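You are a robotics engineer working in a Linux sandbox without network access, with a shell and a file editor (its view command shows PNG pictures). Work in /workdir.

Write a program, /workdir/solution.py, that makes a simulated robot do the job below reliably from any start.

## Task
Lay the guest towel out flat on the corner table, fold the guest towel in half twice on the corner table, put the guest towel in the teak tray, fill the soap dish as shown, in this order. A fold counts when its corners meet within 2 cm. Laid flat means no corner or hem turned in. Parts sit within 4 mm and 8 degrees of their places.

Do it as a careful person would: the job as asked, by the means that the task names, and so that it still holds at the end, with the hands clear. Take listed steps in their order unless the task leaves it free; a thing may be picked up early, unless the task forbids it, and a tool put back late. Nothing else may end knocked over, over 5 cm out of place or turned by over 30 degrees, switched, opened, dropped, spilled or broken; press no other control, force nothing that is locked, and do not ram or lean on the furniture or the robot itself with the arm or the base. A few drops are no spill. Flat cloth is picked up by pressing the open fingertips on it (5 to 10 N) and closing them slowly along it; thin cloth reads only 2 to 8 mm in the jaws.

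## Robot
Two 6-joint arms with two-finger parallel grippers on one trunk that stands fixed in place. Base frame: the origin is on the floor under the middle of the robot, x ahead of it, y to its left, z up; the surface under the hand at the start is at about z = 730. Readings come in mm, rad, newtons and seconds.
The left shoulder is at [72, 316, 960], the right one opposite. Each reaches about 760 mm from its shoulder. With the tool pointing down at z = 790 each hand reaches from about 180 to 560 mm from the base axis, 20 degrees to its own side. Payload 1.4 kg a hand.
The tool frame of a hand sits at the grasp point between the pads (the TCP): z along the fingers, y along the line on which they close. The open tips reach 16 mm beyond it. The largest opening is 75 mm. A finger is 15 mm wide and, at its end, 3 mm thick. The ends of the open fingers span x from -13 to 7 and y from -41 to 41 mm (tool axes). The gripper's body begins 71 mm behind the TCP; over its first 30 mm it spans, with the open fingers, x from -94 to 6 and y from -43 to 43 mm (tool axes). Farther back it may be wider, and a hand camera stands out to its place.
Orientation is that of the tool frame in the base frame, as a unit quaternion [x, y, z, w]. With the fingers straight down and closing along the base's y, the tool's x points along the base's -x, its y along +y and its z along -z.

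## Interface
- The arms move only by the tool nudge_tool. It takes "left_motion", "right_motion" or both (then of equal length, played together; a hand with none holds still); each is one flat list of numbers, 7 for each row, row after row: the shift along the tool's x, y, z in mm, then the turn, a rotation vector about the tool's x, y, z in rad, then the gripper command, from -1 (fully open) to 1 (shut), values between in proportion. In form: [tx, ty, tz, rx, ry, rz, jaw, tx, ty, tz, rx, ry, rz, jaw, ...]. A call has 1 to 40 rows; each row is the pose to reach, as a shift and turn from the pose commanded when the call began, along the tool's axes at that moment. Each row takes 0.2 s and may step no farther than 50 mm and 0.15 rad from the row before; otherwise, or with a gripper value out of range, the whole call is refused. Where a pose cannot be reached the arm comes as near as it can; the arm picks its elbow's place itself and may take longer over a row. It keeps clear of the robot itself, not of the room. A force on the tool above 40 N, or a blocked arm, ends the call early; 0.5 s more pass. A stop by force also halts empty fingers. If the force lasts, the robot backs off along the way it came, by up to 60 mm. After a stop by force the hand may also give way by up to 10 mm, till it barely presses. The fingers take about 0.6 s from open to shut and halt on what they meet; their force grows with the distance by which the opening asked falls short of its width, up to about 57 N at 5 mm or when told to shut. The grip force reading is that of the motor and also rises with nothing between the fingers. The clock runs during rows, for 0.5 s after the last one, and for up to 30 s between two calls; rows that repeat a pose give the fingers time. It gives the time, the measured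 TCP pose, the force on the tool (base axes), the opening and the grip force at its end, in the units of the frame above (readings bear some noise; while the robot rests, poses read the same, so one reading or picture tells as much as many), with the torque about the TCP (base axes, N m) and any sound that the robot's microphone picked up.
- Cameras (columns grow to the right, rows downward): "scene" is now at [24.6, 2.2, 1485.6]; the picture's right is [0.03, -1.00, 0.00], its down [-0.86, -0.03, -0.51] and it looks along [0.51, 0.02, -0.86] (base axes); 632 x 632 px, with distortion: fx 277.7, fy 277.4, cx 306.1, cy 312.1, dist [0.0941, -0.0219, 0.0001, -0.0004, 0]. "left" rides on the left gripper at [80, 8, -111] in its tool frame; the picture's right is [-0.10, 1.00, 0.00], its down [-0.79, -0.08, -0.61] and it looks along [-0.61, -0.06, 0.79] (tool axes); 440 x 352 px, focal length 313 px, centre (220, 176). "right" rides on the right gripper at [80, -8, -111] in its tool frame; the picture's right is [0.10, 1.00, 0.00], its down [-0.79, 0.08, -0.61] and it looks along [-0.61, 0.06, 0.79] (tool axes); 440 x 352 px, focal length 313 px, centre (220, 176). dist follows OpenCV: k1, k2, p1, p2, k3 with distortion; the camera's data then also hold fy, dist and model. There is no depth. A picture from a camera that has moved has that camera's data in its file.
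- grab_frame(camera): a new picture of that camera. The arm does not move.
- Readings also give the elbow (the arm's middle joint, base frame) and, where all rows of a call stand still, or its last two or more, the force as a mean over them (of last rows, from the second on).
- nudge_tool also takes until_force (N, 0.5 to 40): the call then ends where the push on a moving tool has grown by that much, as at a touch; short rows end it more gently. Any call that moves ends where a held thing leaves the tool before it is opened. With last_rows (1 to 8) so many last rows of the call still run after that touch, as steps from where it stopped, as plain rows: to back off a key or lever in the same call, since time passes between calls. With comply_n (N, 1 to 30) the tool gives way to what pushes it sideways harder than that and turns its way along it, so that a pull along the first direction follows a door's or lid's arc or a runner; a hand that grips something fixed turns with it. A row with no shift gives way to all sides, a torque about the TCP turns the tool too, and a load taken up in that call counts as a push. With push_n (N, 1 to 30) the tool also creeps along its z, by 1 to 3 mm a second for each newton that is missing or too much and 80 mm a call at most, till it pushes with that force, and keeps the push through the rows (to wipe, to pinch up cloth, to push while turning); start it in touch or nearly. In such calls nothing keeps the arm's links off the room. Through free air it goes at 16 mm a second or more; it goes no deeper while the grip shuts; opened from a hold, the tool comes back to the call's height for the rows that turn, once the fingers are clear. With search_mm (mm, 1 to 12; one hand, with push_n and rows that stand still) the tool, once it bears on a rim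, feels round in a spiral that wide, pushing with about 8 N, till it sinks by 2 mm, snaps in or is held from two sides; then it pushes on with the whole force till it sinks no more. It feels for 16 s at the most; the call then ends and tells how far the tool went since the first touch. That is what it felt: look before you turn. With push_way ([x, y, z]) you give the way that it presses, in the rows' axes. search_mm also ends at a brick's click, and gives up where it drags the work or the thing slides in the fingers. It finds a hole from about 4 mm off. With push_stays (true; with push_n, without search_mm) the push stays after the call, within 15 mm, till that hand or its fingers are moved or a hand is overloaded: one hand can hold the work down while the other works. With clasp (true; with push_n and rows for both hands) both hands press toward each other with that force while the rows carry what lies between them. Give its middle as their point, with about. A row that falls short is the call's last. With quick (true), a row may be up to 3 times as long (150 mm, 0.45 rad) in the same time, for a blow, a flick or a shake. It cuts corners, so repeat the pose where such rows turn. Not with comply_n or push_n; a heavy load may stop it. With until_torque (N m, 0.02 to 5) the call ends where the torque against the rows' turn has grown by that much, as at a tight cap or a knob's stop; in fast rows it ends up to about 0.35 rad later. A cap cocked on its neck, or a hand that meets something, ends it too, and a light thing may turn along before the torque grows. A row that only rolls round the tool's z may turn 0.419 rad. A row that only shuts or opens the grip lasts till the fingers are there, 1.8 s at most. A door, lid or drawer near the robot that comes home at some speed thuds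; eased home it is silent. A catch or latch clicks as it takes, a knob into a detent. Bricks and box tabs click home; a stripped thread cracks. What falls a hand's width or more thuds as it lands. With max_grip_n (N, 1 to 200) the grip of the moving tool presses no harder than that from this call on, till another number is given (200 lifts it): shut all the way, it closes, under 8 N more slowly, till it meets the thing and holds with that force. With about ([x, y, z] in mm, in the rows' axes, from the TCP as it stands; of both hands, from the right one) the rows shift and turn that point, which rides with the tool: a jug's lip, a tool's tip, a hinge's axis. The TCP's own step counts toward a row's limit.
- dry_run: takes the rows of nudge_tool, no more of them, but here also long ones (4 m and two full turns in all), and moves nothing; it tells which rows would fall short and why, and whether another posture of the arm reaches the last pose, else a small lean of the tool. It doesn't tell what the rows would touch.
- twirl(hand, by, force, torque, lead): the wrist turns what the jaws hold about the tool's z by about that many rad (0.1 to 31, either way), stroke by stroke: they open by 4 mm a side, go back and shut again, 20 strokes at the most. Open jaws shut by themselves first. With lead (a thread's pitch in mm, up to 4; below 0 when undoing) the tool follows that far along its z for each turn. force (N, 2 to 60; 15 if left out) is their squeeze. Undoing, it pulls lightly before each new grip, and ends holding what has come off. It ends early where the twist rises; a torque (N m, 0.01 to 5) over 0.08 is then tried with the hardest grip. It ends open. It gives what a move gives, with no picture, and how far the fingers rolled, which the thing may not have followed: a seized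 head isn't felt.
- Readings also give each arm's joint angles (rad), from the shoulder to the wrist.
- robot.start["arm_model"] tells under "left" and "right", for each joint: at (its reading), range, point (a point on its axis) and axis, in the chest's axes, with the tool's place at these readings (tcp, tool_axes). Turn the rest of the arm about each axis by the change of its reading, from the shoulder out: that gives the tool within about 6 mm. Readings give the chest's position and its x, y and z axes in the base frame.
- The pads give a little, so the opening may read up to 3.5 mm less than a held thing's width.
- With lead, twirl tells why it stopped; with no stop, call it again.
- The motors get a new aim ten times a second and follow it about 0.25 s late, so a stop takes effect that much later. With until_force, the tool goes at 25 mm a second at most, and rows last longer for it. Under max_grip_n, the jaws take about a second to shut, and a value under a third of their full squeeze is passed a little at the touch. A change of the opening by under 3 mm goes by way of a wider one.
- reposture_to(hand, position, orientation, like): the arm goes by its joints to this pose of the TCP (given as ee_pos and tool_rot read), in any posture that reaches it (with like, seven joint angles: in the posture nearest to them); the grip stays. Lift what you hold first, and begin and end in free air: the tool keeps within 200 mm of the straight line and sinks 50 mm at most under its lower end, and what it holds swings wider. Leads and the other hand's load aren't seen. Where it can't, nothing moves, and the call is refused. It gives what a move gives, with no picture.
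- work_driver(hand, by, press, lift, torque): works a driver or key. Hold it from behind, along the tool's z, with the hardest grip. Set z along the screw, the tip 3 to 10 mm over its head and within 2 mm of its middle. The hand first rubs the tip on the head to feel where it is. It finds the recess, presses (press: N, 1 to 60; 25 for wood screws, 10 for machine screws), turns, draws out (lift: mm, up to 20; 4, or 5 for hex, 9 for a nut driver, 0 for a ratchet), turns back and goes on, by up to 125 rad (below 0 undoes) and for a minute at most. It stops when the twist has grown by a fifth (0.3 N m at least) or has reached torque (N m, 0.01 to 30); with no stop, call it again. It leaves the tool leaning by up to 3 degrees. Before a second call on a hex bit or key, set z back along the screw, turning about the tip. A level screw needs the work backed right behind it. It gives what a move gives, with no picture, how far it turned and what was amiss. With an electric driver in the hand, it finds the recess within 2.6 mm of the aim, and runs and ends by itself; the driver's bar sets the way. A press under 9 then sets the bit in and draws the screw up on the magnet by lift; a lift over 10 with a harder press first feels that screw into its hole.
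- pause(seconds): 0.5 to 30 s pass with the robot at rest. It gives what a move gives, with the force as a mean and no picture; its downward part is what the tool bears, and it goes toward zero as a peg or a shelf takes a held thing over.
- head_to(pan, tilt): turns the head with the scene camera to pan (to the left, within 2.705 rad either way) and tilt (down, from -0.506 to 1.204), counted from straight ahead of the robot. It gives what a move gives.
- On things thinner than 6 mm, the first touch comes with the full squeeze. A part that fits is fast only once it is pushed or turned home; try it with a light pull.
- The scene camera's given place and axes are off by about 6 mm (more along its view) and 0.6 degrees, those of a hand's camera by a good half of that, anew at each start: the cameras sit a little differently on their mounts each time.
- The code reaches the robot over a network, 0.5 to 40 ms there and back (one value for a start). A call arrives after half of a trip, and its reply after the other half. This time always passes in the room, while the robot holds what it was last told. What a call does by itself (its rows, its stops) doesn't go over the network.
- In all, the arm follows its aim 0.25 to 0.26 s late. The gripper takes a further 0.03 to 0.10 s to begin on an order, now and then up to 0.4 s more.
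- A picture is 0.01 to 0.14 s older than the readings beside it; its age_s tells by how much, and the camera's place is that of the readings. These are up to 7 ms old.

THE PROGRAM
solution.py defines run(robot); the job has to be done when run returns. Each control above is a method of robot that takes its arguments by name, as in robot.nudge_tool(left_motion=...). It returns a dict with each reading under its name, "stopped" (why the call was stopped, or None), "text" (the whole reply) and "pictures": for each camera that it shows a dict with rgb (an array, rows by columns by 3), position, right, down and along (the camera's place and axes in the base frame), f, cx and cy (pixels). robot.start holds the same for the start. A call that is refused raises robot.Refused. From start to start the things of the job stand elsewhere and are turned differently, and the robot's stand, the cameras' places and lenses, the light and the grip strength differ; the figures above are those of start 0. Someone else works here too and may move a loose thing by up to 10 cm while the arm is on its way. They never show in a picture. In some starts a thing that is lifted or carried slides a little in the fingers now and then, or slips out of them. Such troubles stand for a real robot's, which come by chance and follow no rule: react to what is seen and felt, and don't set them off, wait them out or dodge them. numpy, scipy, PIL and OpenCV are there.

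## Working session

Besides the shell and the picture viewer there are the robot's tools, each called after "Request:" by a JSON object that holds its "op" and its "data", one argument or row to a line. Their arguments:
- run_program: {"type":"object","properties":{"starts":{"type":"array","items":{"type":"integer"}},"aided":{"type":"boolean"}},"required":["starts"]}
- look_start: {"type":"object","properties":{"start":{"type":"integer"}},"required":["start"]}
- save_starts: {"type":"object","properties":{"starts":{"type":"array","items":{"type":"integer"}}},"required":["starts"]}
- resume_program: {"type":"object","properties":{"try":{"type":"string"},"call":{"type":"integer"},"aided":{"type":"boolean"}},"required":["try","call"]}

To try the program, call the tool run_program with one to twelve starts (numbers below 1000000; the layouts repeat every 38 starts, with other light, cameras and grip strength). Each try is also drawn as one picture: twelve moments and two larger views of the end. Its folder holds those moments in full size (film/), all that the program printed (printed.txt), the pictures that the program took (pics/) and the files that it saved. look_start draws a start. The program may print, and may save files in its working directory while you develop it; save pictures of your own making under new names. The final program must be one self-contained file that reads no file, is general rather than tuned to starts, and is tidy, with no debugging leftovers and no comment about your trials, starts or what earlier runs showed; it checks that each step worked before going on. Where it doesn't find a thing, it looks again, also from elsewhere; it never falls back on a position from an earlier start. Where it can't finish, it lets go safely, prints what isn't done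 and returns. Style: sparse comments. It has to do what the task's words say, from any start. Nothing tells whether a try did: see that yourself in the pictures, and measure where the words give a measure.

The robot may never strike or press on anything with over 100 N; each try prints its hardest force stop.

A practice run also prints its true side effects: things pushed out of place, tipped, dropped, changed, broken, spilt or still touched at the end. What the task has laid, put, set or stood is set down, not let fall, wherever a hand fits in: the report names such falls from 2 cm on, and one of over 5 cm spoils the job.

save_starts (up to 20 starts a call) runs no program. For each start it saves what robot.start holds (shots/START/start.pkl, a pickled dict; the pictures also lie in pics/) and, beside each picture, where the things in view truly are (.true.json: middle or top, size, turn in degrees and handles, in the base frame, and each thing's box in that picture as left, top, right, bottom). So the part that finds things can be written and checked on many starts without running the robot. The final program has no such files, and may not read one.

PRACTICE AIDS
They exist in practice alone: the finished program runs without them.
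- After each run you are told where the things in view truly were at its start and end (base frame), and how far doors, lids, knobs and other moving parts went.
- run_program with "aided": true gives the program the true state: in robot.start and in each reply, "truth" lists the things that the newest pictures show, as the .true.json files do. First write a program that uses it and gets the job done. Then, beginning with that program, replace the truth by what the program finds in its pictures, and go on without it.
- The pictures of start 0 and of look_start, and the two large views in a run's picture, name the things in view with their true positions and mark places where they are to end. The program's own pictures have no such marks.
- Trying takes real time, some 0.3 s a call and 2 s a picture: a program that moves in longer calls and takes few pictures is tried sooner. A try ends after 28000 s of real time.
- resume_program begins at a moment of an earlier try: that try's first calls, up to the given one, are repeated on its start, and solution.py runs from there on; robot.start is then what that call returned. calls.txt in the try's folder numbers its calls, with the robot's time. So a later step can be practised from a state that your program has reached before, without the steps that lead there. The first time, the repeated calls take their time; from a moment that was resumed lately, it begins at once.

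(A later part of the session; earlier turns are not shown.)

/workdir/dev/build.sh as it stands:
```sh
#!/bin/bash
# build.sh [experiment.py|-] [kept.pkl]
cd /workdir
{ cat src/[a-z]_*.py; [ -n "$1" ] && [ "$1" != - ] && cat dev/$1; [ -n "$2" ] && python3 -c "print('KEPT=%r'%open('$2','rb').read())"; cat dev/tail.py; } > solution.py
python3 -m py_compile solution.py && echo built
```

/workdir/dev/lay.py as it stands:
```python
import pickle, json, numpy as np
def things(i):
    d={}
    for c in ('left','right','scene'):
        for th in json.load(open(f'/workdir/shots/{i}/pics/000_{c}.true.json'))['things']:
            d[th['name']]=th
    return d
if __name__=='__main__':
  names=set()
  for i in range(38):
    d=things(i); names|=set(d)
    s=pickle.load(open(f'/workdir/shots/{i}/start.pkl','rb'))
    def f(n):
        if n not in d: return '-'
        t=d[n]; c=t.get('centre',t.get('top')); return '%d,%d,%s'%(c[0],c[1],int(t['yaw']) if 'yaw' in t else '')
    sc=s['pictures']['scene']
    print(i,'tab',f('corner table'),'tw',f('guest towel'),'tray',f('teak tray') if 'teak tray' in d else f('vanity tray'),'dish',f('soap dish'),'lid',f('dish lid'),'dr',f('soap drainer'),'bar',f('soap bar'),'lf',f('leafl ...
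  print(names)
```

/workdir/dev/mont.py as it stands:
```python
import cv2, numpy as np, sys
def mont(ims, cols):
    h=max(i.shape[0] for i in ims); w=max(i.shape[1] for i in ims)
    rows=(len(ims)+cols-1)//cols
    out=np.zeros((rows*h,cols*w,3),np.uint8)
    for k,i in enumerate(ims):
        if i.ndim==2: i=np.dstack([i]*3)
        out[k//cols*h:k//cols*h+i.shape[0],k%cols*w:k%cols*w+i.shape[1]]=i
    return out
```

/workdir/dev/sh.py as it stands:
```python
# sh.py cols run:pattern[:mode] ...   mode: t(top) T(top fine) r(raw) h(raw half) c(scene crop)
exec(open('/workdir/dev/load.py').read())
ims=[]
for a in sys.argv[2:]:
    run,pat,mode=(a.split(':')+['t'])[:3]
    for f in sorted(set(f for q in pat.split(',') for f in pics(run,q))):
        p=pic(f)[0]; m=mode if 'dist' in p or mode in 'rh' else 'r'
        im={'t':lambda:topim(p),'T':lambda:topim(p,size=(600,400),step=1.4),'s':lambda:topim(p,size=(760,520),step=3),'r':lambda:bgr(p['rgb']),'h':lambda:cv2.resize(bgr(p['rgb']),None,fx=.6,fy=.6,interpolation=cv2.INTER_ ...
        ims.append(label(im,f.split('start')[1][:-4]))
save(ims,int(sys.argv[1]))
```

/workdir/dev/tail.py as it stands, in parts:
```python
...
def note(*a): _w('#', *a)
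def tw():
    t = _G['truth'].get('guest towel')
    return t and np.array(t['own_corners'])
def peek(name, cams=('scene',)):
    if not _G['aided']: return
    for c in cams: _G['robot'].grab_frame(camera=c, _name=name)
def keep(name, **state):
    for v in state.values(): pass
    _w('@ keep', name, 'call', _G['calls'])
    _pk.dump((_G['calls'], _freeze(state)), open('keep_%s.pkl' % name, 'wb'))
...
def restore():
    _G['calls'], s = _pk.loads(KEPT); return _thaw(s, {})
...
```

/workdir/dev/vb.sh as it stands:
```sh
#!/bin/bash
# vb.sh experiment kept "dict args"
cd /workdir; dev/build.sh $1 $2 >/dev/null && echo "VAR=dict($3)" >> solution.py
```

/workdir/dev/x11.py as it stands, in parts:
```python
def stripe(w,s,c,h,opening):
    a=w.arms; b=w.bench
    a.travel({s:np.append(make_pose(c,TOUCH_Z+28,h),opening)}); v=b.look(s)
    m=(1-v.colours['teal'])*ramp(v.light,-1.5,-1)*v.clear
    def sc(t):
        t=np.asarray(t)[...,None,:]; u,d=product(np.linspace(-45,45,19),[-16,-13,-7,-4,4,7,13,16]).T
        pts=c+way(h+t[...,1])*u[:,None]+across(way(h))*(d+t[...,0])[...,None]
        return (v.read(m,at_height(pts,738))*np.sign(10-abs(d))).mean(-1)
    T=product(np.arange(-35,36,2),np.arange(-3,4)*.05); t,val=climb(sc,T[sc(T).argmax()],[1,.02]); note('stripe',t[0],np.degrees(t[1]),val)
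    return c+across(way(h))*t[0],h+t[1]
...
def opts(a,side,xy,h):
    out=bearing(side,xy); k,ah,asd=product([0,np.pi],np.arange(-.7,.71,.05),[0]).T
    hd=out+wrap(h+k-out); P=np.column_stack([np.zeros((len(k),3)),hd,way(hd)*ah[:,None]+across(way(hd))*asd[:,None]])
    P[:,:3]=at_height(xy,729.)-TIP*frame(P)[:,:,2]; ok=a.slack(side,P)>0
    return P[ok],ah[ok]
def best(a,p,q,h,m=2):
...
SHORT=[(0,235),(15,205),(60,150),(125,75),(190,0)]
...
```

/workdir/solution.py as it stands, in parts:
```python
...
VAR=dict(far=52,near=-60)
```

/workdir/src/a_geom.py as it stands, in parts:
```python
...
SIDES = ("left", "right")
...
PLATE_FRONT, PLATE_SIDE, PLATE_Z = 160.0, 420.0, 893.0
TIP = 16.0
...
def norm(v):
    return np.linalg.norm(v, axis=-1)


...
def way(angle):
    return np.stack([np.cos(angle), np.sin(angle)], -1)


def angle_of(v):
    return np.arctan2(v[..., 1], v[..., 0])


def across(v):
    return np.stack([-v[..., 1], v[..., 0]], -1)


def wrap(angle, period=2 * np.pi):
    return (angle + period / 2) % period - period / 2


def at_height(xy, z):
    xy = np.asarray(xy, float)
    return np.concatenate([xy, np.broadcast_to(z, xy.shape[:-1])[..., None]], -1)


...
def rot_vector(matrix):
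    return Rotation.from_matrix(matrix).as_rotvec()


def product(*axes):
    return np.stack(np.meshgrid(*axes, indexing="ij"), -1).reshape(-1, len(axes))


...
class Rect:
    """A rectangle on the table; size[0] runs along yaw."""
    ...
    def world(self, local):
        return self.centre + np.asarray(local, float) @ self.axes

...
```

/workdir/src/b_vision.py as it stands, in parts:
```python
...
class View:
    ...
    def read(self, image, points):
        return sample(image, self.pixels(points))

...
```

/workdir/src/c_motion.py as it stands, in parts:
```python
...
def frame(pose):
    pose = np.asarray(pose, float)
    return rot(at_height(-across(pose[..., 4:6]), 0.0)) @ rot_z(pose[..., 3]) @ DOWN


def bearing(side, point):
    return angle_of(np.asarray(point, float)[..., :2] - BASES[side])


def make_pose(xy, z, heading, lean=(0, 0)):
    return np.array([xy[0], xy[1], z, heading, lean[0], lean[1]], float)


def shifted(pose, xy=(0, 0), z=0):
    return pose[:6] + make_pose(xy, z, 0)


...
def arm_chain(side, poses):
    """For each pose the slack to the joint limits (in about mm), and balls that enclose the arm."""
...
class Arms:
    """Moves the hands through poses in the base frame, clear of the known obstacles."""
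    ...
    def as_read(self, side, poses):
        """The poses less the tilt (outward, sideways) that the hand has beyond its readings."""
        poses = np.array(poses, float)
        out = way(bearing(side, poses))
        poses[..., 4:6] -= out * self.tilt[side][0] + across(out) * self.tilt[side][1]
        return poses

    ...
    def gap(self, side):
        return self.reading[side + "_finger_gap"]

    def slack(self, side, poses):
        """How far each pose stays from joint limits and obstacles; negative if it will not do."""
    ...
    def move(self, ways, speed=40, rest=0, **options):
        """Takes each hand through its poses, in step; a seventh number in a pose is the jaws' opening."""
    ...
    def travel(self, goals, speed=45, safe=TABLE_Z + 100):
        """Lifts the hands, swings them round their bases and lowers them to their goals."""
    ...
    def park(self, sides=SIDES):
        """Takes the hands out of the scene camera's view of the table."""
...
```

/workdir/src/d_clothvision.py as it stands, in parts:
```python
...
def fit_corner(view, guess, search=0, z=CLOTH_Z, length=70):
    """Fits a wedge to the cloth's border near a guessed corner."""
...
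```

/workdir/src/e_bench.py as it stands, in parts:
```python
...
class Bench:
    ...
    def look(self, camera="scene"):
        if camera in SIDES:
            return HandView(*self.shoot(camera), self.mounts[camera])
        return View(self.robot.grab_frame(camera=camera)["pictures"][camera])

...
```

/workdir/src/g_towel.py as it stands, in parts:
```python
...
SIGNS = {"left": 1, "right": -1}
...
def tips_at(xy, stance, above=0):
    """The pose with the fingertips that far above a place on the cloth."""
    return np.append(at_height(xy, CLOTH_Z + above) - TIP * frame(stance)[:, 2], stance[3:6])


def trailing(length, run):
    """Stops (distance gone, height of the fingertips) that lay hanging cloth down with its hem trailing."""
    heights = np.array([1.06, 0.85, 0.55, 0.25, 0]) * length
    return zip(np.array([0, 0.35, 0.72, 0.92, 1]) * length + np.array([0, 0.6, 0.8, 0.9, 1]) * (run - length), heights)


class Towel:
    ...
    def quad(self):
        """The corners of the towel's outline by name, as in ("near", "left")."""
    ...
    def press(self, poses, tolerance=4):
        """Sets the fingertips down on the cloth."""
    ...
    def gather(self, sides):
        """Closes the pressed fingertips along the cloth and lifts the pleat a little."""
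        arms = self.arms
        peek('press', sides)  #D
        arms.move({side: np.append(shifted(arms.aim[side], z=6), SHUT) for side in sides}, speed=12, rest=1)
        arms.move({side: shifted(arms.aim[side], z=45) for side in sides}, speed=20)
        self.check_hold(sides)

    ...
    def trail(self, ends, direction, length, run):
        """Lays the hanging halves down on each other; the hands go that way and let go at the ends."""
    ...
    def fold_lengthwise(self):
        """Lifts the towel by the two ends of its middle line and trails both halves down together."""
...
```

```bash
cd /workdir/dev; sed -n '1,/^SHORT=/p' x11.py | sed 's/def stripe(w,s,c,h,opening)/def stripe(w,s,c,h)/; s/a.travel({s:np.append(make_pose(c,TOUCH_Z+28,h),opening)}); //; s/738/733/; s/product(\[0,np.pi\],np.arange(-.7/product([0],np.arange(-.7/' > x13.py; cat >> x13.py <<'E'
def pp(t):
    peek(t); K=tw(); note(K.tolist()); print(t,*(K[1:]-K[0]).astype(int),'max',int(norm((K[:,None]-K)[...,:2 if K[:,2].max()<765 else 3]).max()))
def fold1(w):
    a=w.arms; site=w.site
    Q,o=w.quad(); c0=np.mean([q.tip for q in Q.values()],0); h=angle_of(Q['near','left'].tip-Q['near','right'].tip)-np.pi/2
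    E=[(Q[k,'left'].tip+Q[k,'right'].tip)/2 for k in ('far','near')]; E=[E[0]-22*way(h),E[1]+22*way(h)]
    P=best(a,*E,h); note(P); far,near=P
    a.travel({s:np.append(shifted(P[s],(35 if s==near else 0)*way(h),28),56) for s in P})
    for s,e,k in zip(list(P),E,(-25,45)):
        c,hs=stripe(w,s,e+k*way(h),h); P[s]=shifted(P[s],c-k*way(hs)+12.5*across(way(h))-e,4)
    w.press(P,1.5); w.gather(SIDES); print([a.gap(s) for s in SIDES]); peek('held',SIDES)
    d=site.axes[1]*VAR.get('dir',1)
    w.trail({s:shifted(p,120*d+[25,0],2) for s,p in P.items()},d,225,VAR.get('run1',270)); a.park(); pp('half'); keep('half',w=w)
def fold2(w):
    a=w.arms; site=w.site; OP=VAR.get('op',75)
    Q,o=w.quad(); corners={s:Q['near',s] for s in SIDES}
    def on_edge(side,distance,above=0):
        corner=corners[side]; along=corner.out+np.pi+SIGNS[side]*corner.spread/2
        spot=corner.tip+distance*way(along)-VAR.get('inset',22)*SIGNS[side]*across(way(along))
        return tips_at(spot,make_pose((0,0),0,along-SIGNS[side]*np.pi/2,-SIGNS[side]*.1*across(way(along))),above)
    a.travel({s:np.append(on_edge(s,75,33),OP) for s in SIDES})
    corners={s:fit_corner(w.bench.look(s),corners[s],27,length=100,z=736) for s in SIDES}
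    note('near', [(c.tip, np.degrees([c.out, c.spread]), round(c.fit, 2)) for c in corners.values()])
    P={s:on_edge(s,VAR.get('mid',150),-4) for s in SIDES}
    w.press(P,1.5); w.gather(SIDES); print([a.gap(s) for s in SIDES]); peek('held',SIDES)
    d=-site.axes[0]
    for k,run in enumerate(VAR.get('runs',(200,110,150))):
        W={s:[shifted(p,(g-60)*d,z+16) for g,z in trailing(125,run)] for s,p in P.items()}
        a.move({s:shifted(W[s][0],z=20) for s in P},speed=20,rest=2); pp('up'); peek('up',SIDES[:1])
        a.move(W,speed=15,rest=1); pp('down%d'%run)
    a.move({s:[np.append(shifted(a.aim[s],15*d,5),60),shifted(a.aim[s],35*d,75)] for s in P},speed=14); a.park(); pp('q'); keep('q',w=w)
def experiment(robot):
    w=restore()['w']
    if VAR.get('f1'): fold1(w)
    fold2(w)
E
./vb.sh x13.py runs/020_start17/keep_flat.pkl "f1=1"
```

```text
(no output)
```

Request:
{"op": "resume_program", "data": {
  "try": "020_start17",
  "call": 72,
  "aided": true
}}

```text
start 17: the program ran to its end; ended at 174 s after 35 calls; force stops 0; side effects: none; picture: runs/033_start17/film.png
truly, at the start (base frame, mm): guest towel middle [376.0, 196.0, 753.0], its own corners [[378.0, 302.0, 733.0], [349.0, 139.0, 733.0], [409.0, 27.0, 733.0], [420.0, 320.0, 733.0]], 23% lying open; corner table top [495.0, 80.0, 730.0], turned -90.0 degrees; vanity tray top [439.0, -254.0, 736.0], turned -74.0 degrees; soap drainer middle [289.0, 532.0, 741.0], turned 136.0 degrees; soap bar middle [341.0, 408.0, 740.0], turned -4.0 degrees; dish lid middle [541.0, 511.0, 756.0], turned -94.0 degrees; soap dish middle [432.0, 470.0, 738.0], turned -90.0 degrees; teak tray middle [439.0, -254.0, 744.0], turned -74.0 degrees
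truly, at the end (base frame, mm): guest towel middle [489.0, 20.0, 745.0], its own corners [[342.0, 116.0, 733.0], [385.0, -102.0, 742.0], [643.0, -8.0, 733.0], [637.0, 110.0, 733.0]], 39% lying open; corner table top [495.0, 80.0, 730.0], turned -90.0 degrees; vanity tray top [439.0, -362.0, 736.0], turned -91.0 degrees; soap drainer middle [289.0, 532.0, 741.0], turned 136.0 degrees; dish lid middle [541.0, 511.0, 756.0], turned -94.0 degrees; teak tray middle [439.0, -362.0, 744.0], turned -91.0 degrees; soap dish middle [432.0, 470.0, 738.0], turned -90.0 degrees; leaflet middle [692.0, 410.0, 863.0], turned -90.0 degrees
[4.3, 3.5]
half [  43 -218    9] [ 301 -124    0] [295  -6   0] max 329
n.py", line 1122, in fold2
    w.press(P,1.5); w.gather(SIDES); print([a.gap(s) for s in SIDES]); peek('held',SIDES)
                    ~~~~~~~~^^^^^^^
  File "solution.py", line 933, in gather
    self.check_hold(sides)
    ~~~~~~~~~~~~~~~^^^^^^^
  File "solution.py", line 950, in check_hold
    raise Trouble("the towel is not in the fingers")
<run_path>.Trouble: the towel is not in the fingers

calls 107 sim 174.5 real 77
```

```bash
cd /workdir; head -31 runs/033*/log.txt | cut -c1-330;  python3 dev/sh.py 3 033:00[4-7]:h 033:s_up,s_down,half:c
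```

```text
73 pic p001_s [[268,284,733],[266,-211,742],[551,-212,733],[483,272,734]] 0.94 751.0
# {'left': array([515.8,  35.1, 744.3,   0. ,   0.3,   0. ]), 'right': array([281.9,  34.8, 744.5,   0. ,   0.2,   0. ])}
74 t140  l n19 [518.4  67.6 768.7] [-3 12  6] F [ 4  5 -2] g 55.1 r n19 [324.2   7.8 773.7] [-4 13 -6] F [ 0 -7  3] g 54.5
75 pic p002_l
# stripe -11.62 -5.3 0.42
76 pic p003_r
# stripe -7.75 1.15 0.5
77 t142  l n6 [512.9  20.2 767. ] [-1 15  2] F [10 -5 -1] g 55.1 r n6 [298.4  40.1 764. ] [ 0 19 -2] F [-2 -3 -1] g 55.4 !! None ["right hand out of reach, approached as far as the arm can: row 3 (row 3: the arm would meet the robot's body; short by 6.0 mm and 0.105 rad)"]
78 t142  l n2 [515.6  24.6 764.9] [ 0 15  1] F [ 3 -2  0] g 55.1 r n2 [298.   40.5 764. ] [ 0 19 -2] F [-1 -1  0] g 55.4 !! None ["right hand out of reach, approached as far as the arm can: row 1 (row 1: the arm would meet the robot's body; short by 7.0 mm and 0.105 rad)"]
79 t143  l n2 [514.6  28.8 765.5] [ 0 14  1] F [10 -6 -2] g 55.1 r n2 [298.   40.6 764.1] [ 0 19 -2] F [-2 -2 -1] g 55.4 !! None ["right hand out of reach, approached as far as the arm can: row 1 (row 1: the arm would meet the robot's body; short by 8.0 mm and 0.105 rad)"]
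80 t145  l n4 [518.2  26.8 748.3] [ 0 15  1] F [0 0 3] g 55.1 r n4 [302.9  49.2 752.1] [ 0 20  0] F [-1 -1  9] g 55.4
81 pic p004_l_press
82 pic p005_r_press
83 t147  l n6 [520.5  26.3 748.9] [ 0 16  0] F [ 8 -6  2] g 4.3 r n6 [305.1  53.  752.6] [ 0 20  1] F [1 2 4] g 3.5
84 t148  l n4 [516.4  27.9 757.1] [ 0 14  1] F [ 5 -2 -2] g 4.3 r n4 [301.4  48.3 767.1] [ 0 10 -1] F [-1  0  1] g 3.5 !! None ['right hand out of reach, approached as far as the arm can: row 3 (row 3: the arm would meet the other arm; short by 6.0 mm and 0.07 rad)']
85 pic p006_l_held
86 pic p007_r_held
87 t150  l n24 [520.1  34.6 925.8] [ 3 25 -2] F [ 4  0 -2] g 4.3 r n24 [297.5  52.5 914.5] [ 1 11  1] F [-3  6  1] g 3.5 !! None ['right hand out of reach, approached as far as the arm can: row 9 (row 9: the arm would meet the other arm; short by 13.0 mm and 0.0 rad)']
88 pic p008_s_up [[260,152,733],[301,-82,742],[592,-40,733],[509,117,733]] 0.42 938.0
# PAIRS  3-0 [249. -35.   0.] 2-1 [291.  42.  -9.] 1-0 [  41. -234.    9.] max 383
89 t151  l n32 [521.4  21.7 934.3] [ 3 26 -4] F [-4  6 -3] g 4.3 r n32 [298.5  42.1 918.2] [ 0 12  0] F [-4  6  1] g 3.5 !! None ['right hand out of reach, approached as far as the arm can: row 1 (row 1: the arm would meet the other arm; short by 4.0 mm and 0.0 rad)']
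90 pic p009_s_down [[267,130,733],[303,-76,742],[596,-41,735],[534,86,733]] 0.36 948.0
# PAIRS  3-0 [267. -44.   0.] 2-1 [293.  35.  -7.] 1-0 [  36. -206.    9.] max 370
91 t153  l n23 [526.3  16.6 937.1] [ 1 28 -5] F [ 4  0 -2] g 5.4 r n23 [296.7  45.5 916.5] [ 0 10  1] F [-5 -2  1] g 3.0 !! None ['left hand out of reach, approached as far as the arm can: row 1 (row 1: the arm would meet the other arm; short by 13.0 mm and 0.017 rad)']
92 t157  l n18 [ 339.2  492.6 1218.9] [33 68 44] F [ 2 -1  2] g 59.9 r n18 [ 398.3 -303.1 1200.6] [ 0 85  0] F [-1  0  0] g 59.7
93 t158 reposture_to r n0 [ 390.8 -299.9 1208.5] [ 0 85  0] F [ 0 -1 -1] g 59.7
94 t159 reposture_to l n0 [ 331.8  486.6 1210.4] [34 68 46] F [0 1 2] g 59.9
95 pic p010_s_half [[342,116,733],[385,-102,742],[643,-8,733],[637,110,733]] 0.39 796.0
# [[342.0, 116.0, 733.0], [385.0, -102.0, 742.0], [643.0, -8.0, 733.0], [637.0, 110.0, 733.0]]
@ keep half call 95
96 pic p011_s [[342,116,733],[385,-102,742],[643,-8,733],[637,110,733]] 0.39 796.0
```

View /workdir/v/s.png

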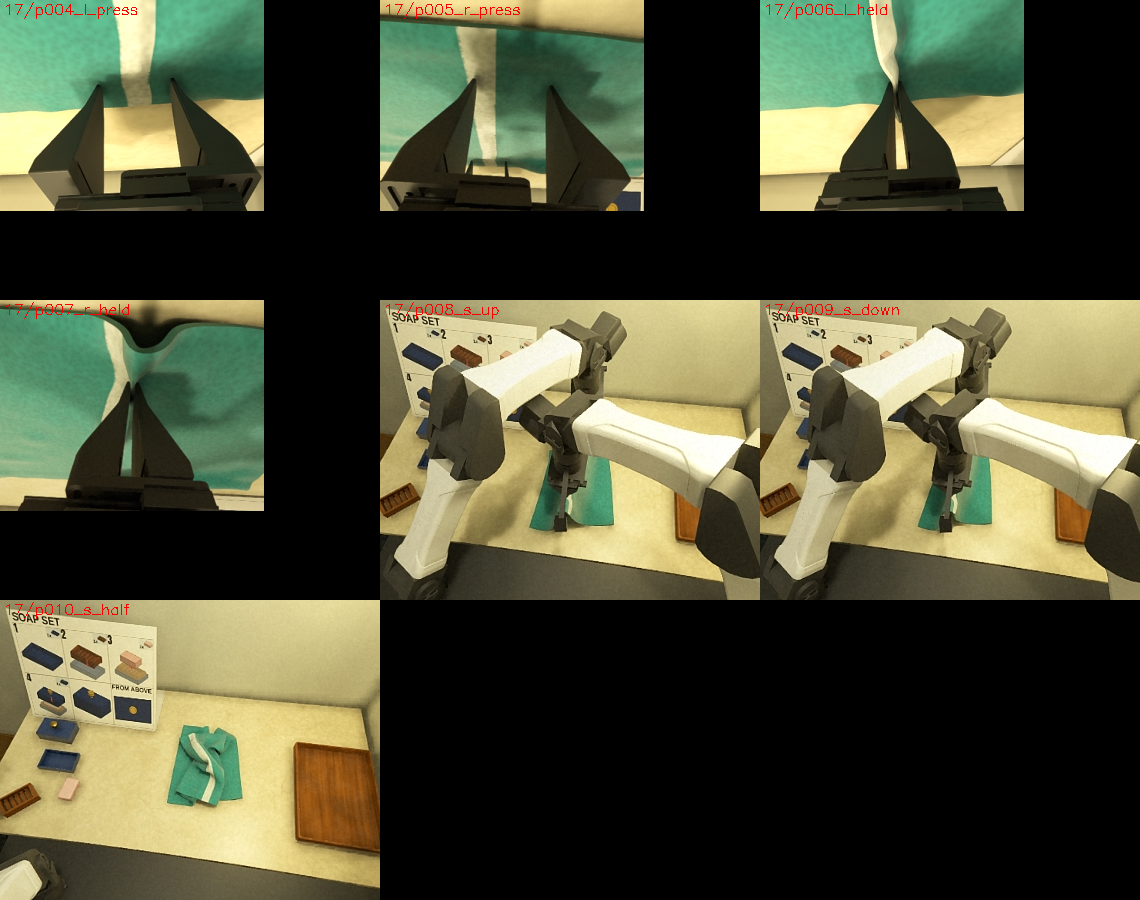

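```bash
cd /workdir/dev; python3 - <<'E'
exec(open('load.py').read())
def g(l,r):
    P=[np.r_[p[:3],np.radians(p[3:])][None] for p in (l,r)]
    _,A,R=arm_chain('left',P[0]); _,B,_=arm_chain('right',P[1]); G=norm(A[0][:,None]-B[0])-R[:,None]-R
    print(G.min().round(),np.unravel_index(G.argmin(),G.shape))
g([516.4,27.9,757.1,0,14,1],[301.4,48.3,767.1,0,10,-1])
g([520.1,34.6,925.8,3,25,-2],[297.5,52.5,914.5,1,11,1])
g([521.4,21.7,934.3,3,26,-4],[298.5,42.1,918.2,0,12,0])
g([526.3,16.6,937.1,1,28,-5],[296.7,45.5,916.5,0,10,1])
E
grep -h "other arm" ../runs/0[0-2]*/log.txt | cut -c1-200 | head -4
```

```text
1.0 (np.int64(9), np.int64(6))
-5.0 (np.int64(9), np.int64(6))
-5.0 (np.int64(9), np.int64(6))
-5.0 (np.int64(9), np.int64(6))
```

```bash
cd /workdir/dev; sed -n '1,/^SHORT=/p' x11.py | sed 's/def stripe(w,s,c,h,opening)/def stripe(w,s,c,h)/; s/a.travel({s:np.append(make_pose(c,TOUCH_Z+28,h),opening)}); //; s/m=2/m=7/' > x14.py; cat >> x14.py <<'E'
def fold1(w):
    a=w.arms; site=w.site; old=w.trail; T=np.radians(VAR.get('turn',40))
    def trail(ends,direction,length,run):
        m=np.mean([e[:2] for e in ends.values()],0); R=Rect(VAR.get('at',(375,-20)),T,(0,0))
        old({s:make_pose(R.world(e[:2]-m),e[2],e[3]+T) for s,e in ends.items()},-way(T),length,170)
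    w.trail=trail; w.fold_lengthwise(); del w.trail; a.park(); pp('half'); keep('half',w=w)
def fold2(w):
    a=w.arms; b=w.bench; OP=75; site=w.site=Rect(w.site.centre,np.radians(VAR.get('turn',40)),w.site.size)
    Q,o=w.quad(); c0=np.mean([q.tip for q in Q.values()],0); h=angle_of(Q['near','left'].tip-Q['near','right'].tip)-np.pi/2
    d=across(way(h))*VAR.get('dir',1)
    P=best(a,c0+VAR['far']*way(h),c0+VAR['near']*way(h),h); note(P); far,near=P; out={far:way(h),near:-way(h)}
    a.travel({s:np.append(shifted(P[s],10*out[s]+(s==far)*100*np.array([0,1]),30),OP) for s in P})
    a.move({s:shifted(P[s],3*out[s],30) for s in P},speed=20,rest=1)
    for s in P:
        c,hs=stripe(w,s,c0+15*out[s],h); P[s]=shifted(P[s],c-c0-15*out[s]+12.5*across(way(h))+(hs-h)*40*across(out[s]))
    w.press(P,1.0); w.gather(SIDES); print([a.gap(s) for s in SIDES]); peek('held',SIDES)
    sh=np.array(VAR.get('sh',(-20,-40))); P={s:shifted(p,sh) for s,p in P.items()}
    for k,st in enumerate([SHORT,list(trailing(220,290)),SHORT]):
        W={s:[shifted(p,g*d,z+16) for g,z in st] for s,p in P.items()}; note([a.slack(s,np.array(W[s])) for s in W])
        if k: a.move({s:W[s][-2::-1] for s,p in P.items()},speed=25)
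        a.move({s:shifted(p,z=265) for s,p in P.items()},speed=20,rest=2); pp('up'); peek('up',SIDES)
        a.move(W,speed=20,rest=1); pp('down')
    a.move({s:[np.append(shifted(a.aim[s],15*d,5),60),shifted(a.aim[s],35*d+10*out[s],75)] for s in P},speed=14); a.move({far:shifted(a.aim[far],(0,100))}); a.park([far]); a.park(); pp('q'); keep('q',w=w)
def experiment(robot):
    w=restore()['w']
    if VAR.get('f1'): fold1(w)
    fold2(w)
E
./vb.sh x14.py runs/020_start17/keep_flat.pkl "f1=1,far=54,near=-60"
```

```text
(no output)
```

Request:
{"op": "resume_program", "data": {
  "try": "020_start17",
  "call": 72,
  "aided": true
}}

```text
start 17: the program ran to its end; ended at 226 s after 67 calls; force stops 0; side effects: none; picture: runs/034_start17/film.png
truly, at the start (base frame, mm): guest towel middle [376.0, 196.0, 753.0], its own corners [[378.0, 302.0, 733.0], [349.0, 139.0, 733.0], [409.0, 27.0, 733.0], [420.0, 320.0, 733.0]], 23% lying open; corner table top [495.0, 80.0, 730.0], turned -90.0 degrees; vanity tray top [439.0, -254.0, 736.0], turned -74.0 degrees; soap drainer middle [289.0, 532.0, 741.0], turned 136.0 degrees; soap bar middle [341.0, 408.0, 740.0], turned -4.0 degrees; dish lid middle [541.0, 511.0, 756.0], turned -94.0 degrees; soap dish middle [432.0, 470.0, 738.0], turned -90.0 degrees; teak tray middle [439.0, -254.0, 744.0], turned -74.0 degrees
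truly, at the end (base frame, mm): guest towel middle [476.0, 32.0, 752.0], its own corners [[570.0, 90.0, 735.0], [558.0, 64.0, 733.0], [586.0, 84.0, 733.0], [553.0, 93.0, 733.0]], 19% lying open; corner table top [495.0, 80.0, 730.0], turned -90.0 degrees; vanity tray top [439.0, -362.0, 736.0], turned -91.0 degrees; soap drainer middle [289.0, 532.0, 741.0], turned 136.0 degrees; soap bar middle [341.0, 408.0, 740.0], turned -4.0 degrees; dish lid middle [541.0, 511.0, 756.0], turned -94.0 degrees
half 3-0 [-8. -5.] 2-1 [-5. -4.] 1-0 [ 314. -378.    0.] max 492
[8.1, 7.8]
up 3-0 [-12.  -5.] 2-1 [18. -8.] 1-0 [-10. -20. -15.] max 30
down 3-0 [-21.  13.] 2-1 [ 15. -26.] 1-0 [ -1. -24.   0.] max 72
up 3-0 [-12.  -6.] 2-1 [24.  3.] 1-0 [-19. -22. -15.] max 32
down 3-0 [-13.  -5.] 2-1 [23.  4.] 1-0 [-20. -21. -16.] max 33
up 3-0 [-13.  -5.] 2-1 [23.  5.] 1-0 [-20. -21. -15.] max 29
down 3-0 [-14.  -5.] 2-1 [23.  4.] 1-0 [-21. -20. -15.] max 29
q 3-0 [-17.   3.] 2-1 [28. 20.] 1-0 [-12. -26.  -2.] max 34
calls 139 sim 225.7 real 327
```

```bash
cd /workdir; sed -n '/keep half/,$p' runs/034*/log.txt | grep -v PAIRS| head -27 | cut -c1-330;  python3 dev/sh.py 3 034:half:s 034:01[4-7],020,019:h 034:018,021:c
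```

```text
@ keep half call 97
98 pic p011_s [[322,250,733],[636,-128,733],[631,-132,739],[314,245,739]] 0.51 746.0
# {'left': array([473.7,  51.2, 744. ,  -2.4,  -0.3,  -0.2]), 'right': array([377.6, -29.9, 743.7,   0.7,   0.3,   0.3])}
99 t180  l n33 [482.  160.2 777.6] [-140  -10    8] F [-7  2  1] g 75.1 r n33 [372.5 -36.9 774.3] [40 17 14] F [-1 -1  2] g 74.0
100 t182  l n7 [478.8  59.9 775.6] [-140  -18  -11] F [-1  3  0] g 75.1 r n7 [374.5 -33.6 775. ] [40 17 14] F [-2 -2  1] g 73.7
101 pic p012_l
# stripe -4.0 -1.72 0.5
102 pic p013_r
# stripe -1.38 2.01 0.48
103 t183  l n3 [473.6  61.6 757. ] [-140  -18  -11] F [ 3  3 -1] g 75.1 r n3 [366.4 -32.6 758.8] [40 16 13] F [-3 -4  2] g 73.7
104 t184  l n1 [474.1  62.4 756.1] [-140  -17  -11] F [11  0 -3] g 75.1 r n1 [367.2 -31.2 756.7] [40 16 13] F [-3 -6  2] g 73.7
105 t185  l n1 [473.6  63.4 757.2] [-141  -18  -10] F [11  2 -4] g 75.1 r n1 [367.3 -28.7 757.6] [40 16 13] F [-5 -9  2] g 73.4
106 t186  l n4 [479.7  64.3 751.3] [-142  -16  -10] F [4 7 8] g 75.1 r n4 [372.  -24.9 747.9] [41 17 14] F [ -7 -11  20] g 73.2
107 pic p014_l_press
108 pic p015_r_press
109 t195  l n8 [485.4  66.9 752.4] [-140  -15  -10] F [6 7 6] g 8.4 r n8 [375.6 -15.1 748. ] [40 18 16] F [-7 -9 15] g 7.8
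110 t196  l n3 [475.7  64.3 767.2] [-140  -18  -11] F [-2  8 -1] g 8.1 r n3 [368.  -19.4 768.1] [40 17 14] F [-3 -6  0] g 7.8
111 pic p016_l_held
112 pic p017_r_held
# [array([-52.7, -49. ,  -1.4,   4. ,  -3.9]), array([ 48.9,  60.8,  71.7, -13.9,   2.8])]
113 t200  l n15 [ 450.4   24.7 1006.3] [-136   -4  -23] F [9 3 3] g 8.1 r n15 [ 337.6  -66.2 1006.9] [46 14 14] F [-10  -4  -6] g 7.8
114 pic p018_s_up [[461,19,776],[451,-1,761],[469,-9,781],[449,14,780]] 0.07 1022.0
115 pic p019_l_up
116 pic p020_r_up
117 t203  l n23 [367.4 134.2 809.9] [-138  -19  -14] F [12 11 -4] g 8.1 r n23 [260.7  38.5 828.9] [44  6 11] F [-12 -13   4] g 7.8 !! None ['left hand out of reach, approached as far as the arm can: row 14 (row 14: the arm would meet the other arm; short by 8.0 mm and 0.0 rad)', 'right hand out of reach, approached as far as the
118 pic p021_s_down [[442,35,733],[441,11,733],[456,-15,733],[421,48,733]] 0.21 841.0
# [array([-52. ,  -2.3,  -7.7, -17.7, -23.9]), array([ 49.6,  64.1,   7. , -39.8, -34.8])]
```

View /workdir/v/s.png

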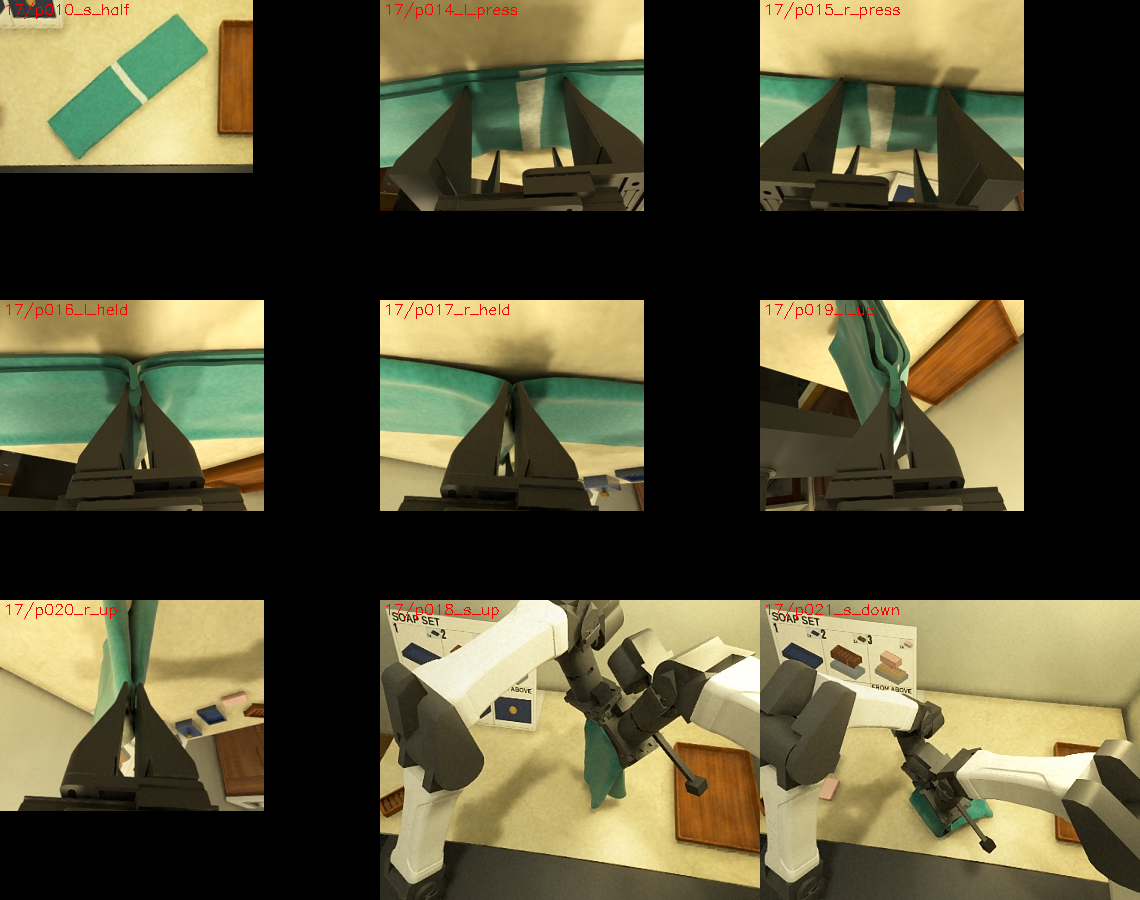

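```bash
cd /workdir/dev; python3 - <<'E'
s=open('x13.py').read()
i=s.index('def fold1'); j=s.index('def fold2')
new='''def pair(a,tips,h,cant=.1):
    O={}
    for s,t in tips.items():
        ah,asd=product(np.arange(-.7,.91,.05),np.linspace(-cant,cant,5)).T; hd=np.full(len(ah),bearing(s,t)+wrap(h[s]-bearing(s,t)))
        P=np.column_stack([np.zeros((len(ah),3)),hd,way(hd)*ah[:,None]+across(way(hd))*asd[:,None]]); P[:,:3]=t-TIP*frame(P)[:,:,2]
        O[s]=P,ah**2+4*asd**2+.1*np.maximum(4-a.slack(s,P),0),arm_chain(s,a.as_read(s,P))
    (P,u,(_,A,r)),(Q,v,(_,B,_))=O.values()
    c=u[:,None]+v+.1*np.maximum(10-(norm(A[:,None,:,None]-B[None,:,None])-r[:,None]-r).min((2,3)),0)
    i,j=np.unravel_index(c.argmin(),c.shape); note('pair %.2f'%c[i,j],P[i,:3],np.degrees(P[i,3:]),Q[j,:3],np.degrees(Q[j,3:]))
    return dict(zip(tips,(P[i],Q[j])))
def fold1(w):
    a=w.arms; site=w.site; H={s:0 for s in SIDES}; h=0
    E={'left':np.array([524.,30]),'right':np.array([286.,30])}; far,near=E
    P=pair(a,{s:at_height(e,733.) for s,e in E.items()},H,0)
    a.travel({s:np.append(shifted(P[s],(15 if s==near else 10)*way(h),28),56) for s in P})
    for s,e,k in zip(list(P),E.values(),(-25,45)):
        c,hs=stripe(w,s,e+k*way(h),h); P[s]=shifted(P[s],c-k*way(hs)+12.5*across(way(h))-e)
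    w.press(P,1.5); w.gather(SIDES); print([a.gap(s) for s in SIDES]); peek('held',SIDES)
    W=[pair(a,{'left':np.array([282.+VAR['span'],y,735+z]),'right':np.array([282.,y,735+z])},H,.2) for y,z in [(30,120),(30,245),(120,245)]+[(120-g,z) for g,z in trailing(225,270)]]
    W={s:[p[s] for p in W] for s in SIDES}
    a.move({s:W[s][:3] for s in W},speed=20,rest=3); pp('up'); a.move({s:W[s][3:] for s in W},speed=20,rest=1); pp('down'); d=np.array([0,-1])
    a.move({s:[np.append(shifted(W[s][-1],15*d,5),60),shifted(W[s][-1],35*d,75)] for s in W},speed=14)
    a.move({s:shifted(a.aim[s],(0,SIGNS[s]*70),20) for s in W}); a.park(); pp('half'); keep('half',w=w)
'''
open('x13.py','w').write(s[:i]+new+s[j:])
E
./vb.sh x13.py runs/020_start17/keep_flat.pkl "f1=1,span=246"
```

```text
(no output)
```

Request:
{"op": "resume_program", "data": {
  "try": "020_start17",
  "call": 72,
  "aided": true
}}

```text
start 17: the program ran to its end; ended at 147 s after 11 calls; force stops 0; side effects: none; picture: runs/035_start17/film.png
truly, at the start (base frame, mm): guest towel middle [376.0, 196.0, 753.0], its own corners [[378.0, 302.0, 733.0], [349.0, 139.0, 733.0], [409.0, 27.0, 733.0], [420.0, 320.0, 733.0]], 23% lying open; corner table top [495.0, 80.0, 730.0], turned -90.0 degrees; vanity tray top [439.0, -254.0, 736.0], turned -74.0 degrees; soap drainer middle [289.0, 532.0, 741.0], turned 136.0 degrees; soap bar middle [341.0, 408.0, 740.0], turned -4.0 degrees; dish lid middle [541.0, 511.0, 756.0], turned -94.0 degrees; soap dish middle [432.0, 470.0, 738.0], turned -90.0 degrees; teak tray middle [439.0, -254.0, 744.0], turned -74.0 degrees
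truly, at the end (base frame, mm): guest towel middle [405.0, 33.0, 734.0], its own corners [[268.0, 284.0, 733.0], [266.0, -211.0, 742.0], [558.0, -207.0, 733.0], [486.0, 263.0, 736.0]], 95% lying open; corner table top [495.0, 80.0, 730.0], turned -90.0 degrees; soap drainer middle [289.0, 532.0, 741.0], turned 136.0 degrees; soap bar middle [341.0, 408.0, 740.0], turned -4.0 degrees; dish lid middle [541.0, 511.0, 756.0], turned -94.0 degrees; leaflet middle [692.0, 410.0, 863.0], turned -90.0 degrees; teak tray middle [439.0, -362.0, 744.0], turned -91.0 degrees; soap dish middle [432.0, 470.0, 738.0], turned -90.0 degrees
n.py", line 1117, in fold1
    w.press(P,1.5); w.gather(SIDES); print([a.gap(s) for s in SIDES]); peek('held',SIDES)
                    ~~~~~~~~^^^^^^^
  File "solution.py", line 933, in gather
    self.check_hold(sides)
    ~~~~~~~~~~~~~~~^^^^^^^
  File "solution.py", line 950, in check_hold
    raise Trouble("the towel is not in the fingers")
<run_path>.Trouble: the towel is not in the fingers

calls 83 sim 147.3 real 24
```

```bash
cd /workdir; head -14 runs/035*/log.txt | cut -c1-330
```

```text
# pair 0.21 [519.3  30.  748.3] [ 0.  17.2  0. ] [280.5  30.  748. ] [-0.  20.1 -0. ]
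73 t140  l n24 [531.8  29.3 824.6] [ 0 16 -2] F [-7  4 -1] g 55.1 r n24 [297.3  29.4 833. ] [ 0 14  0] F [-2 -3  0] g 55.4 !! None ['left hand out of reach, approached as far as the arm can: row 18 (row 18: the arm would meet the other arm; short by 6.0 mm and 0.0 rad)', 'right hand out of reach, approached as far as the arm can
74 pic p001_l
# stripe 1.0 4.87 0.11
75 pic p002_r
# stripe -4.0 1.15 0.5
76 t141  l n9 [526.1  32.6 807.7] [ 0 15 -1] F [-10   7   0] g 55.1 r n9 [297.1  30.2 831.8] [ 0 14  0] F [-2 -3  0] g 55.4 !! None ['right hand out of reach, approached as far as the arm can: row 1 (row 1: the arm would meet the other arm; short by 14.0 mm and 0.105 rad)']
77 t142  l n2 [524.   37.3 801.5] [ 0 15  0] F [0 0 0] g 55.1 r n2 [297.2  30.2 831.9] [ 0 14  0] F [-1 -2 -1] g 55.4 !! None ['right hand out of reach, approached as far as the arm can: row 1 (row 1: the arm would meet the other arm; short by 11.0 mm and 0.087 rad)']
78 t143  l n2 [519.1  40.5 793.4] [ 0 14  1] F [-9  7  0] g 55.1 r n2 [296.5  30.8 830.9] [ 0 14  0] F [-1 -1  0] g 55.4 !! None ['right hand out of reach, approached as far as the arm can: row 1 (row 1: the arm would meet the other arm; short by 10.0 mm and 0.052 rad)']
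79 t145  l n9 [520.4  41.2 751.2] [ 0 14  1] F [ 6 -4  0] g 55.1 r n9 [293.4  27.8 757.7] [ 0 14 -1] F [-2 -4  0] g 55.4 !! None ["right hand out of reach, approached as far as the arm can: row 6 (row 6: the arm would meet the robot's body; short by 4.0 mm and 0.07 rad)"]
80 pic p003_l_press
81 pic p004_r_press
82 t146  l n6 [521.2  42.2 749.8] [ 0 14  1] F [1 0 1] g 45.1 r n6 [293.7  28.2 758.7] [ 0 14 -1] F [ 1  2 -1] g 45.4 !! None ["right hand out of reach, approached as far as the arm can: row 1 (row 1: the arm would meet the robot's body; short by 2.0 mm and 0.122 rad)"]
83 t147  l n4 [519.1  43.7 790. ] [ 0 14  1] F [1 0 0] g 0.0 r n4 [294.9  29.1 804.2] [0 6 0] F [-1 -3  0] g 0.0
```

```bash
cd /workdir/dev; python3 - <<'E'
s=open('x13.py').read()
i=s.index("    E={'left'"); j=s.index('    W=[pair')
new='''    a.obstacles[0]=(a.obstacles[0][0],700,PLATE_Z)
    for s,e,k,l in (('left',np.array([524.,30]),-25,.3),('right',np.array([312.,30]),45,-.05)):
        P=tips_at(e,make_pose((0,0),0,0,(l,0))); a.travel({s:np.append(shifted(P,z=28),56)})
        c,hs=stripe(w,s,e+k*way(h),h); P=shifted(P,c-k*way(hs)+12.5*across(way(h))-e)
        w.press({s:P},1.5); w.gather([s]); print(a.gap(s))
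        if s=='left': a.move({s:make_pose((560,70),770,0,(.35,0))},speed=15)
'''
s=s[:i]+new+s[j:]
s=s.replace('282.','305.').replace('(30,120),(30,245)','(50,120),(50,245)')
open('x13.py','w').write(s)
E
./vb.sh x13.py runs/020_start17/keep_flat.pkl "f1=1,span=246"
```

```text
(no output)
```

Request:
{"op": "resume_program", "data": {
  "try": "020_start17",
  "call": 72,
  "aided": true
}}

```text
start 17: the program ran to its end; ended at 191 s after 41 calls; force stops 0; side effects: none; picture: runs/036_start17/film.png
truly, at the start (base frame, mm): guest towel middle [376.0, 196.0, 753.0], its own corners [[378.0, 302.0, 733.0], [349.0, 139.0, 733.0], [409.0, 27.0, 733.0], [420.0, 320.0, 733.0]], 23% lying open; corner table top [495.0, 80.0, 730.0], turned -90.0 degrees; vanity tray top [439.0, -254.0, 736.0], turned -74.0 degrees; soap drainer middle [289.0, 532.0, 741.0], turned 136.0 degrees; soap bar middle [341.0, 408.0, 740.0], turned -4.0 degrees; dish lid middle [541.0, 511.0, 756.0], turned -94.0 degrees; soap dish middle [432.0, 470.0, 738.0], turned -90.0 degrees; teak tray middle [439.0, -254.0, 744.0], turned -74.0 degrees
truly, at the end (base frame, mm): guest towel middle [379.0, 64.0, 748.0], its own corners [[240.0, 123.0, 733.0], [264.0, -19.0, 734.0], [548.0, 64.0, 738.0], [533.0, 107.0, 733.0]], 25% lying open; corner table top [495.0, 80.0, 730.0], turned -90.0 degrees; vanity tray top [439.0, -362.0, 736.0], turned -91.0 degrees; soap drainer middle [289.0, 532.0, 741.0], turned 136.0 degrees; soap bar middle [341.0, 408.0, 740.0], turned -4.0 degrees; dish lid middle [541.0, 511.0, 756.0], turned -94.0 degrees; soap dish middle [432.0, 470.0, 738.0], turned -90.0 degrees; teak tray middle [439.0, -362.0, 744.0], turned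 -91.0 degrees; leaflet middle [692.0, 410.0, 863.0], turned -90.0 degrees
3.8
5.4
up [  14 -123    5] [309 -93   3] [295 -13   0] max 322
down [ 16 -93   4] [306 -36   8] [291 -28   3] max 308
half [  24 -142    1] [308 -59   5] [293 -16   0] max 313
n.py", line 1134, in fold2
    w.press(P,1.5); w.gather(SIDES); print([a.gap(s) for s in SIDES]); peek('held',SIDES)
                    ~~~~~~~~^^^^^^^
  File "solution.py", line 933, in gather
    self.check_hold(sides)
    ~~~~~~~~~~~~~~~^^^^^^^
  File "solution.py", line 950, in check_hold
    raise Trouble("the towel is not in the fingers")
<run_path>.Trouble: the towel is not in the fingers

calls 113 sim 191.4 real 140
```

```bash
cd /workdir; sed -n '/pair/,/keep half/p' runs/036*/log.txt | grep -v '^# \[' | cut -c1-300
```

```text
# pair 0.22 [544.8  51.6 869.7] [-0.  22.9 -5.7] [302.6  50.  870.8] [-0.   8.6 -0. ]
# pair 0.53 [541.3  51.5 992.7] [-0.  37.2 -5.7] [302.6  48.4 995.7] [-0.   8.6  5.7]
# pair 0.50 [542.6 120.  993.6] [-0.  31.5 -0. ] [301.8 116.8 995.4] [-0.  11.5 11.5]
# pair 0.45 [543.3 121.5 987.5] [-0.  28.6 -5.7] [299.5 118.4 988.5] [-0.  20.1  5.7]
# pair 0.42 [542.   15.8 939.4] [ 0.  34.4 -5.7] [302.6  14.2 942.1] [0.  8.6 0. ]
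# pair 0.61 [540.1 -76.5 870.4] [-0.  43.  -5.7] [304.2 -78.  874.7] [0.  2.9 0. ]
# pair 0.80 [ 539.6 -124.7  802.1] [  0.   45.8 -11.5] [ 305.  -127.5  807.2] [-0.  0. -0.]
# pair 1.62 [ 539.6 -147.2  745.9] [  0.   45.8 -11.5] [ 305. -150.  751.] [-0.  0. -0.]
92 t164  l n20 [540.5  53.8 965.9] [ 0 30 -4] F [-2  2 -2] g 3.8 r n20 [302.7  49.6 941.7] [0 8 2] F [ 0 -1 -1] g 5.4 !! None ['right hand out of reach, approached as far as the arm can: row 12 (row 12: the arm would meet the other arm; short by 16.0 mm and 0.017 rad)']
93 pic p005_s_up [[282,108,733],[296,-15,738],[591,15,736],[577,95,733]] 0.23 975.0
94 t165  l n27 [539.7  79.9 976.4] [ 0 29 -4] F [ 8 -4  3] g 3.8 r n27 [301.5  65.4 955.9] [ 0 11  3] F [ 0 -2  0] g 5.4 !! None ['right hand out of reach, approached as far as the arm can: row 2 (row 2: the arm would meet the other arm; short by 11.0 mm and 0.035 rad)']
95 pic p006_s_down [[278,109,733],[294,16,737],[584,73,741],[569,81,736]] 0.13 985.0
96 t169  l n30 [547.3 -45.  877.3] [  0  38 -12] F [ 0 -1  0] g 35.1 r n30 [298.2 -54.4 848.5] [0 4 2] F [-1  1  0] g 32.7 !! None ['left hand out of reach, approached as far as the arm can: row 13 (row 13: the arm would meet the other arm; short by 11.0 mm and 0.017 rad)']
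97 t170  l n2 [545.1  21.4 890.7] [  0  37 -12] F [ 6 -4 -1] g 59.9 r n2 [ 303.5 -123.9  866.1] [0 5 2] F [4 3 0] g 59.7
98 t174  l n18 [ 336.2  486.3 1211.2] [34 68 46] F [ 1 -2  0] g 59.9 r n18 [ 392.2 -297.9 1206.4] [ 0 85  0] F [0 1 0] g 59.7
99 t175 reposture_to l n0 [ 332.3  485.5 1210.1] [34 68 46] F [1 1 3] g 59.9
100 t176 reposture_to r n0 [ 390.4 -299.7 1208.5] [ 0 85  0] F [ 0  1 -2] g 59.7
101 pic p007_s_half [[240,123,733],[264,-19,734],[548,64,738],[533,107,733]] 0.25 786.0
@ keep half call 101
```

```bash
cd /workdir/dev; cat > x15.py <<'E'
import re
def experiment(robot):
    a=Arms(robot); out=[]
    a.move({'left':np.append(make_pose((330,380),960,np.pi/2),60),'right':np.append(make_pose((330,0),960,np.pi/2),60)})
    for hn in (0,-20,20,-45,45,-90):
        N=make_pose((330,0),960,np.pi/2+np.radians(hn)); a.move({'right':N}); row=[]
        for hf,lean,dz in ((0,0,0),(0,.3,0),(0,.55,0),(-20,0,0),(-20,.3,0),(-20,.55,0),(-45,.3,0),(0,.3,-50),(0,.3,50)):
            h=np.pi/2+np.radians(hf); S=np.linspace(290,134,40)
            P=np.array([make_pose((330,s),960+dz,h,lean*way(h)) for s in S]); ax=frame(a.aim['left'])
            rows=np.hstack([(P[:,:3]-a.aim['left'][:3])@ax,rot_vector(ax.T@frame(P)),np.full((40,1),-.6)])
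            t=robot._r.dry_run(left_motion=rows.ravel().tolist())['text']; m=re.search(r'row (\d+)',t)
            if hn==0 and lean==0: note(t)
            k=int(m.group(1))-1 if m else 39
            _,A,r=arm_chain('left',P); _,B,_=arm_chain('right',N[None]); g=(norm(A[:,:,None]-B[0])-r[:,None]-r).min((1,2))
            row.append('%d(%d)%s'%(S[k],g[k],'' if 'other' in t else '?')); out.append((N,P[k]))
        print(hn,*row)
    _pk.dump(out,open('probe.pkl','wb'))
E
./build.sh x15.py
```

```text
built
```

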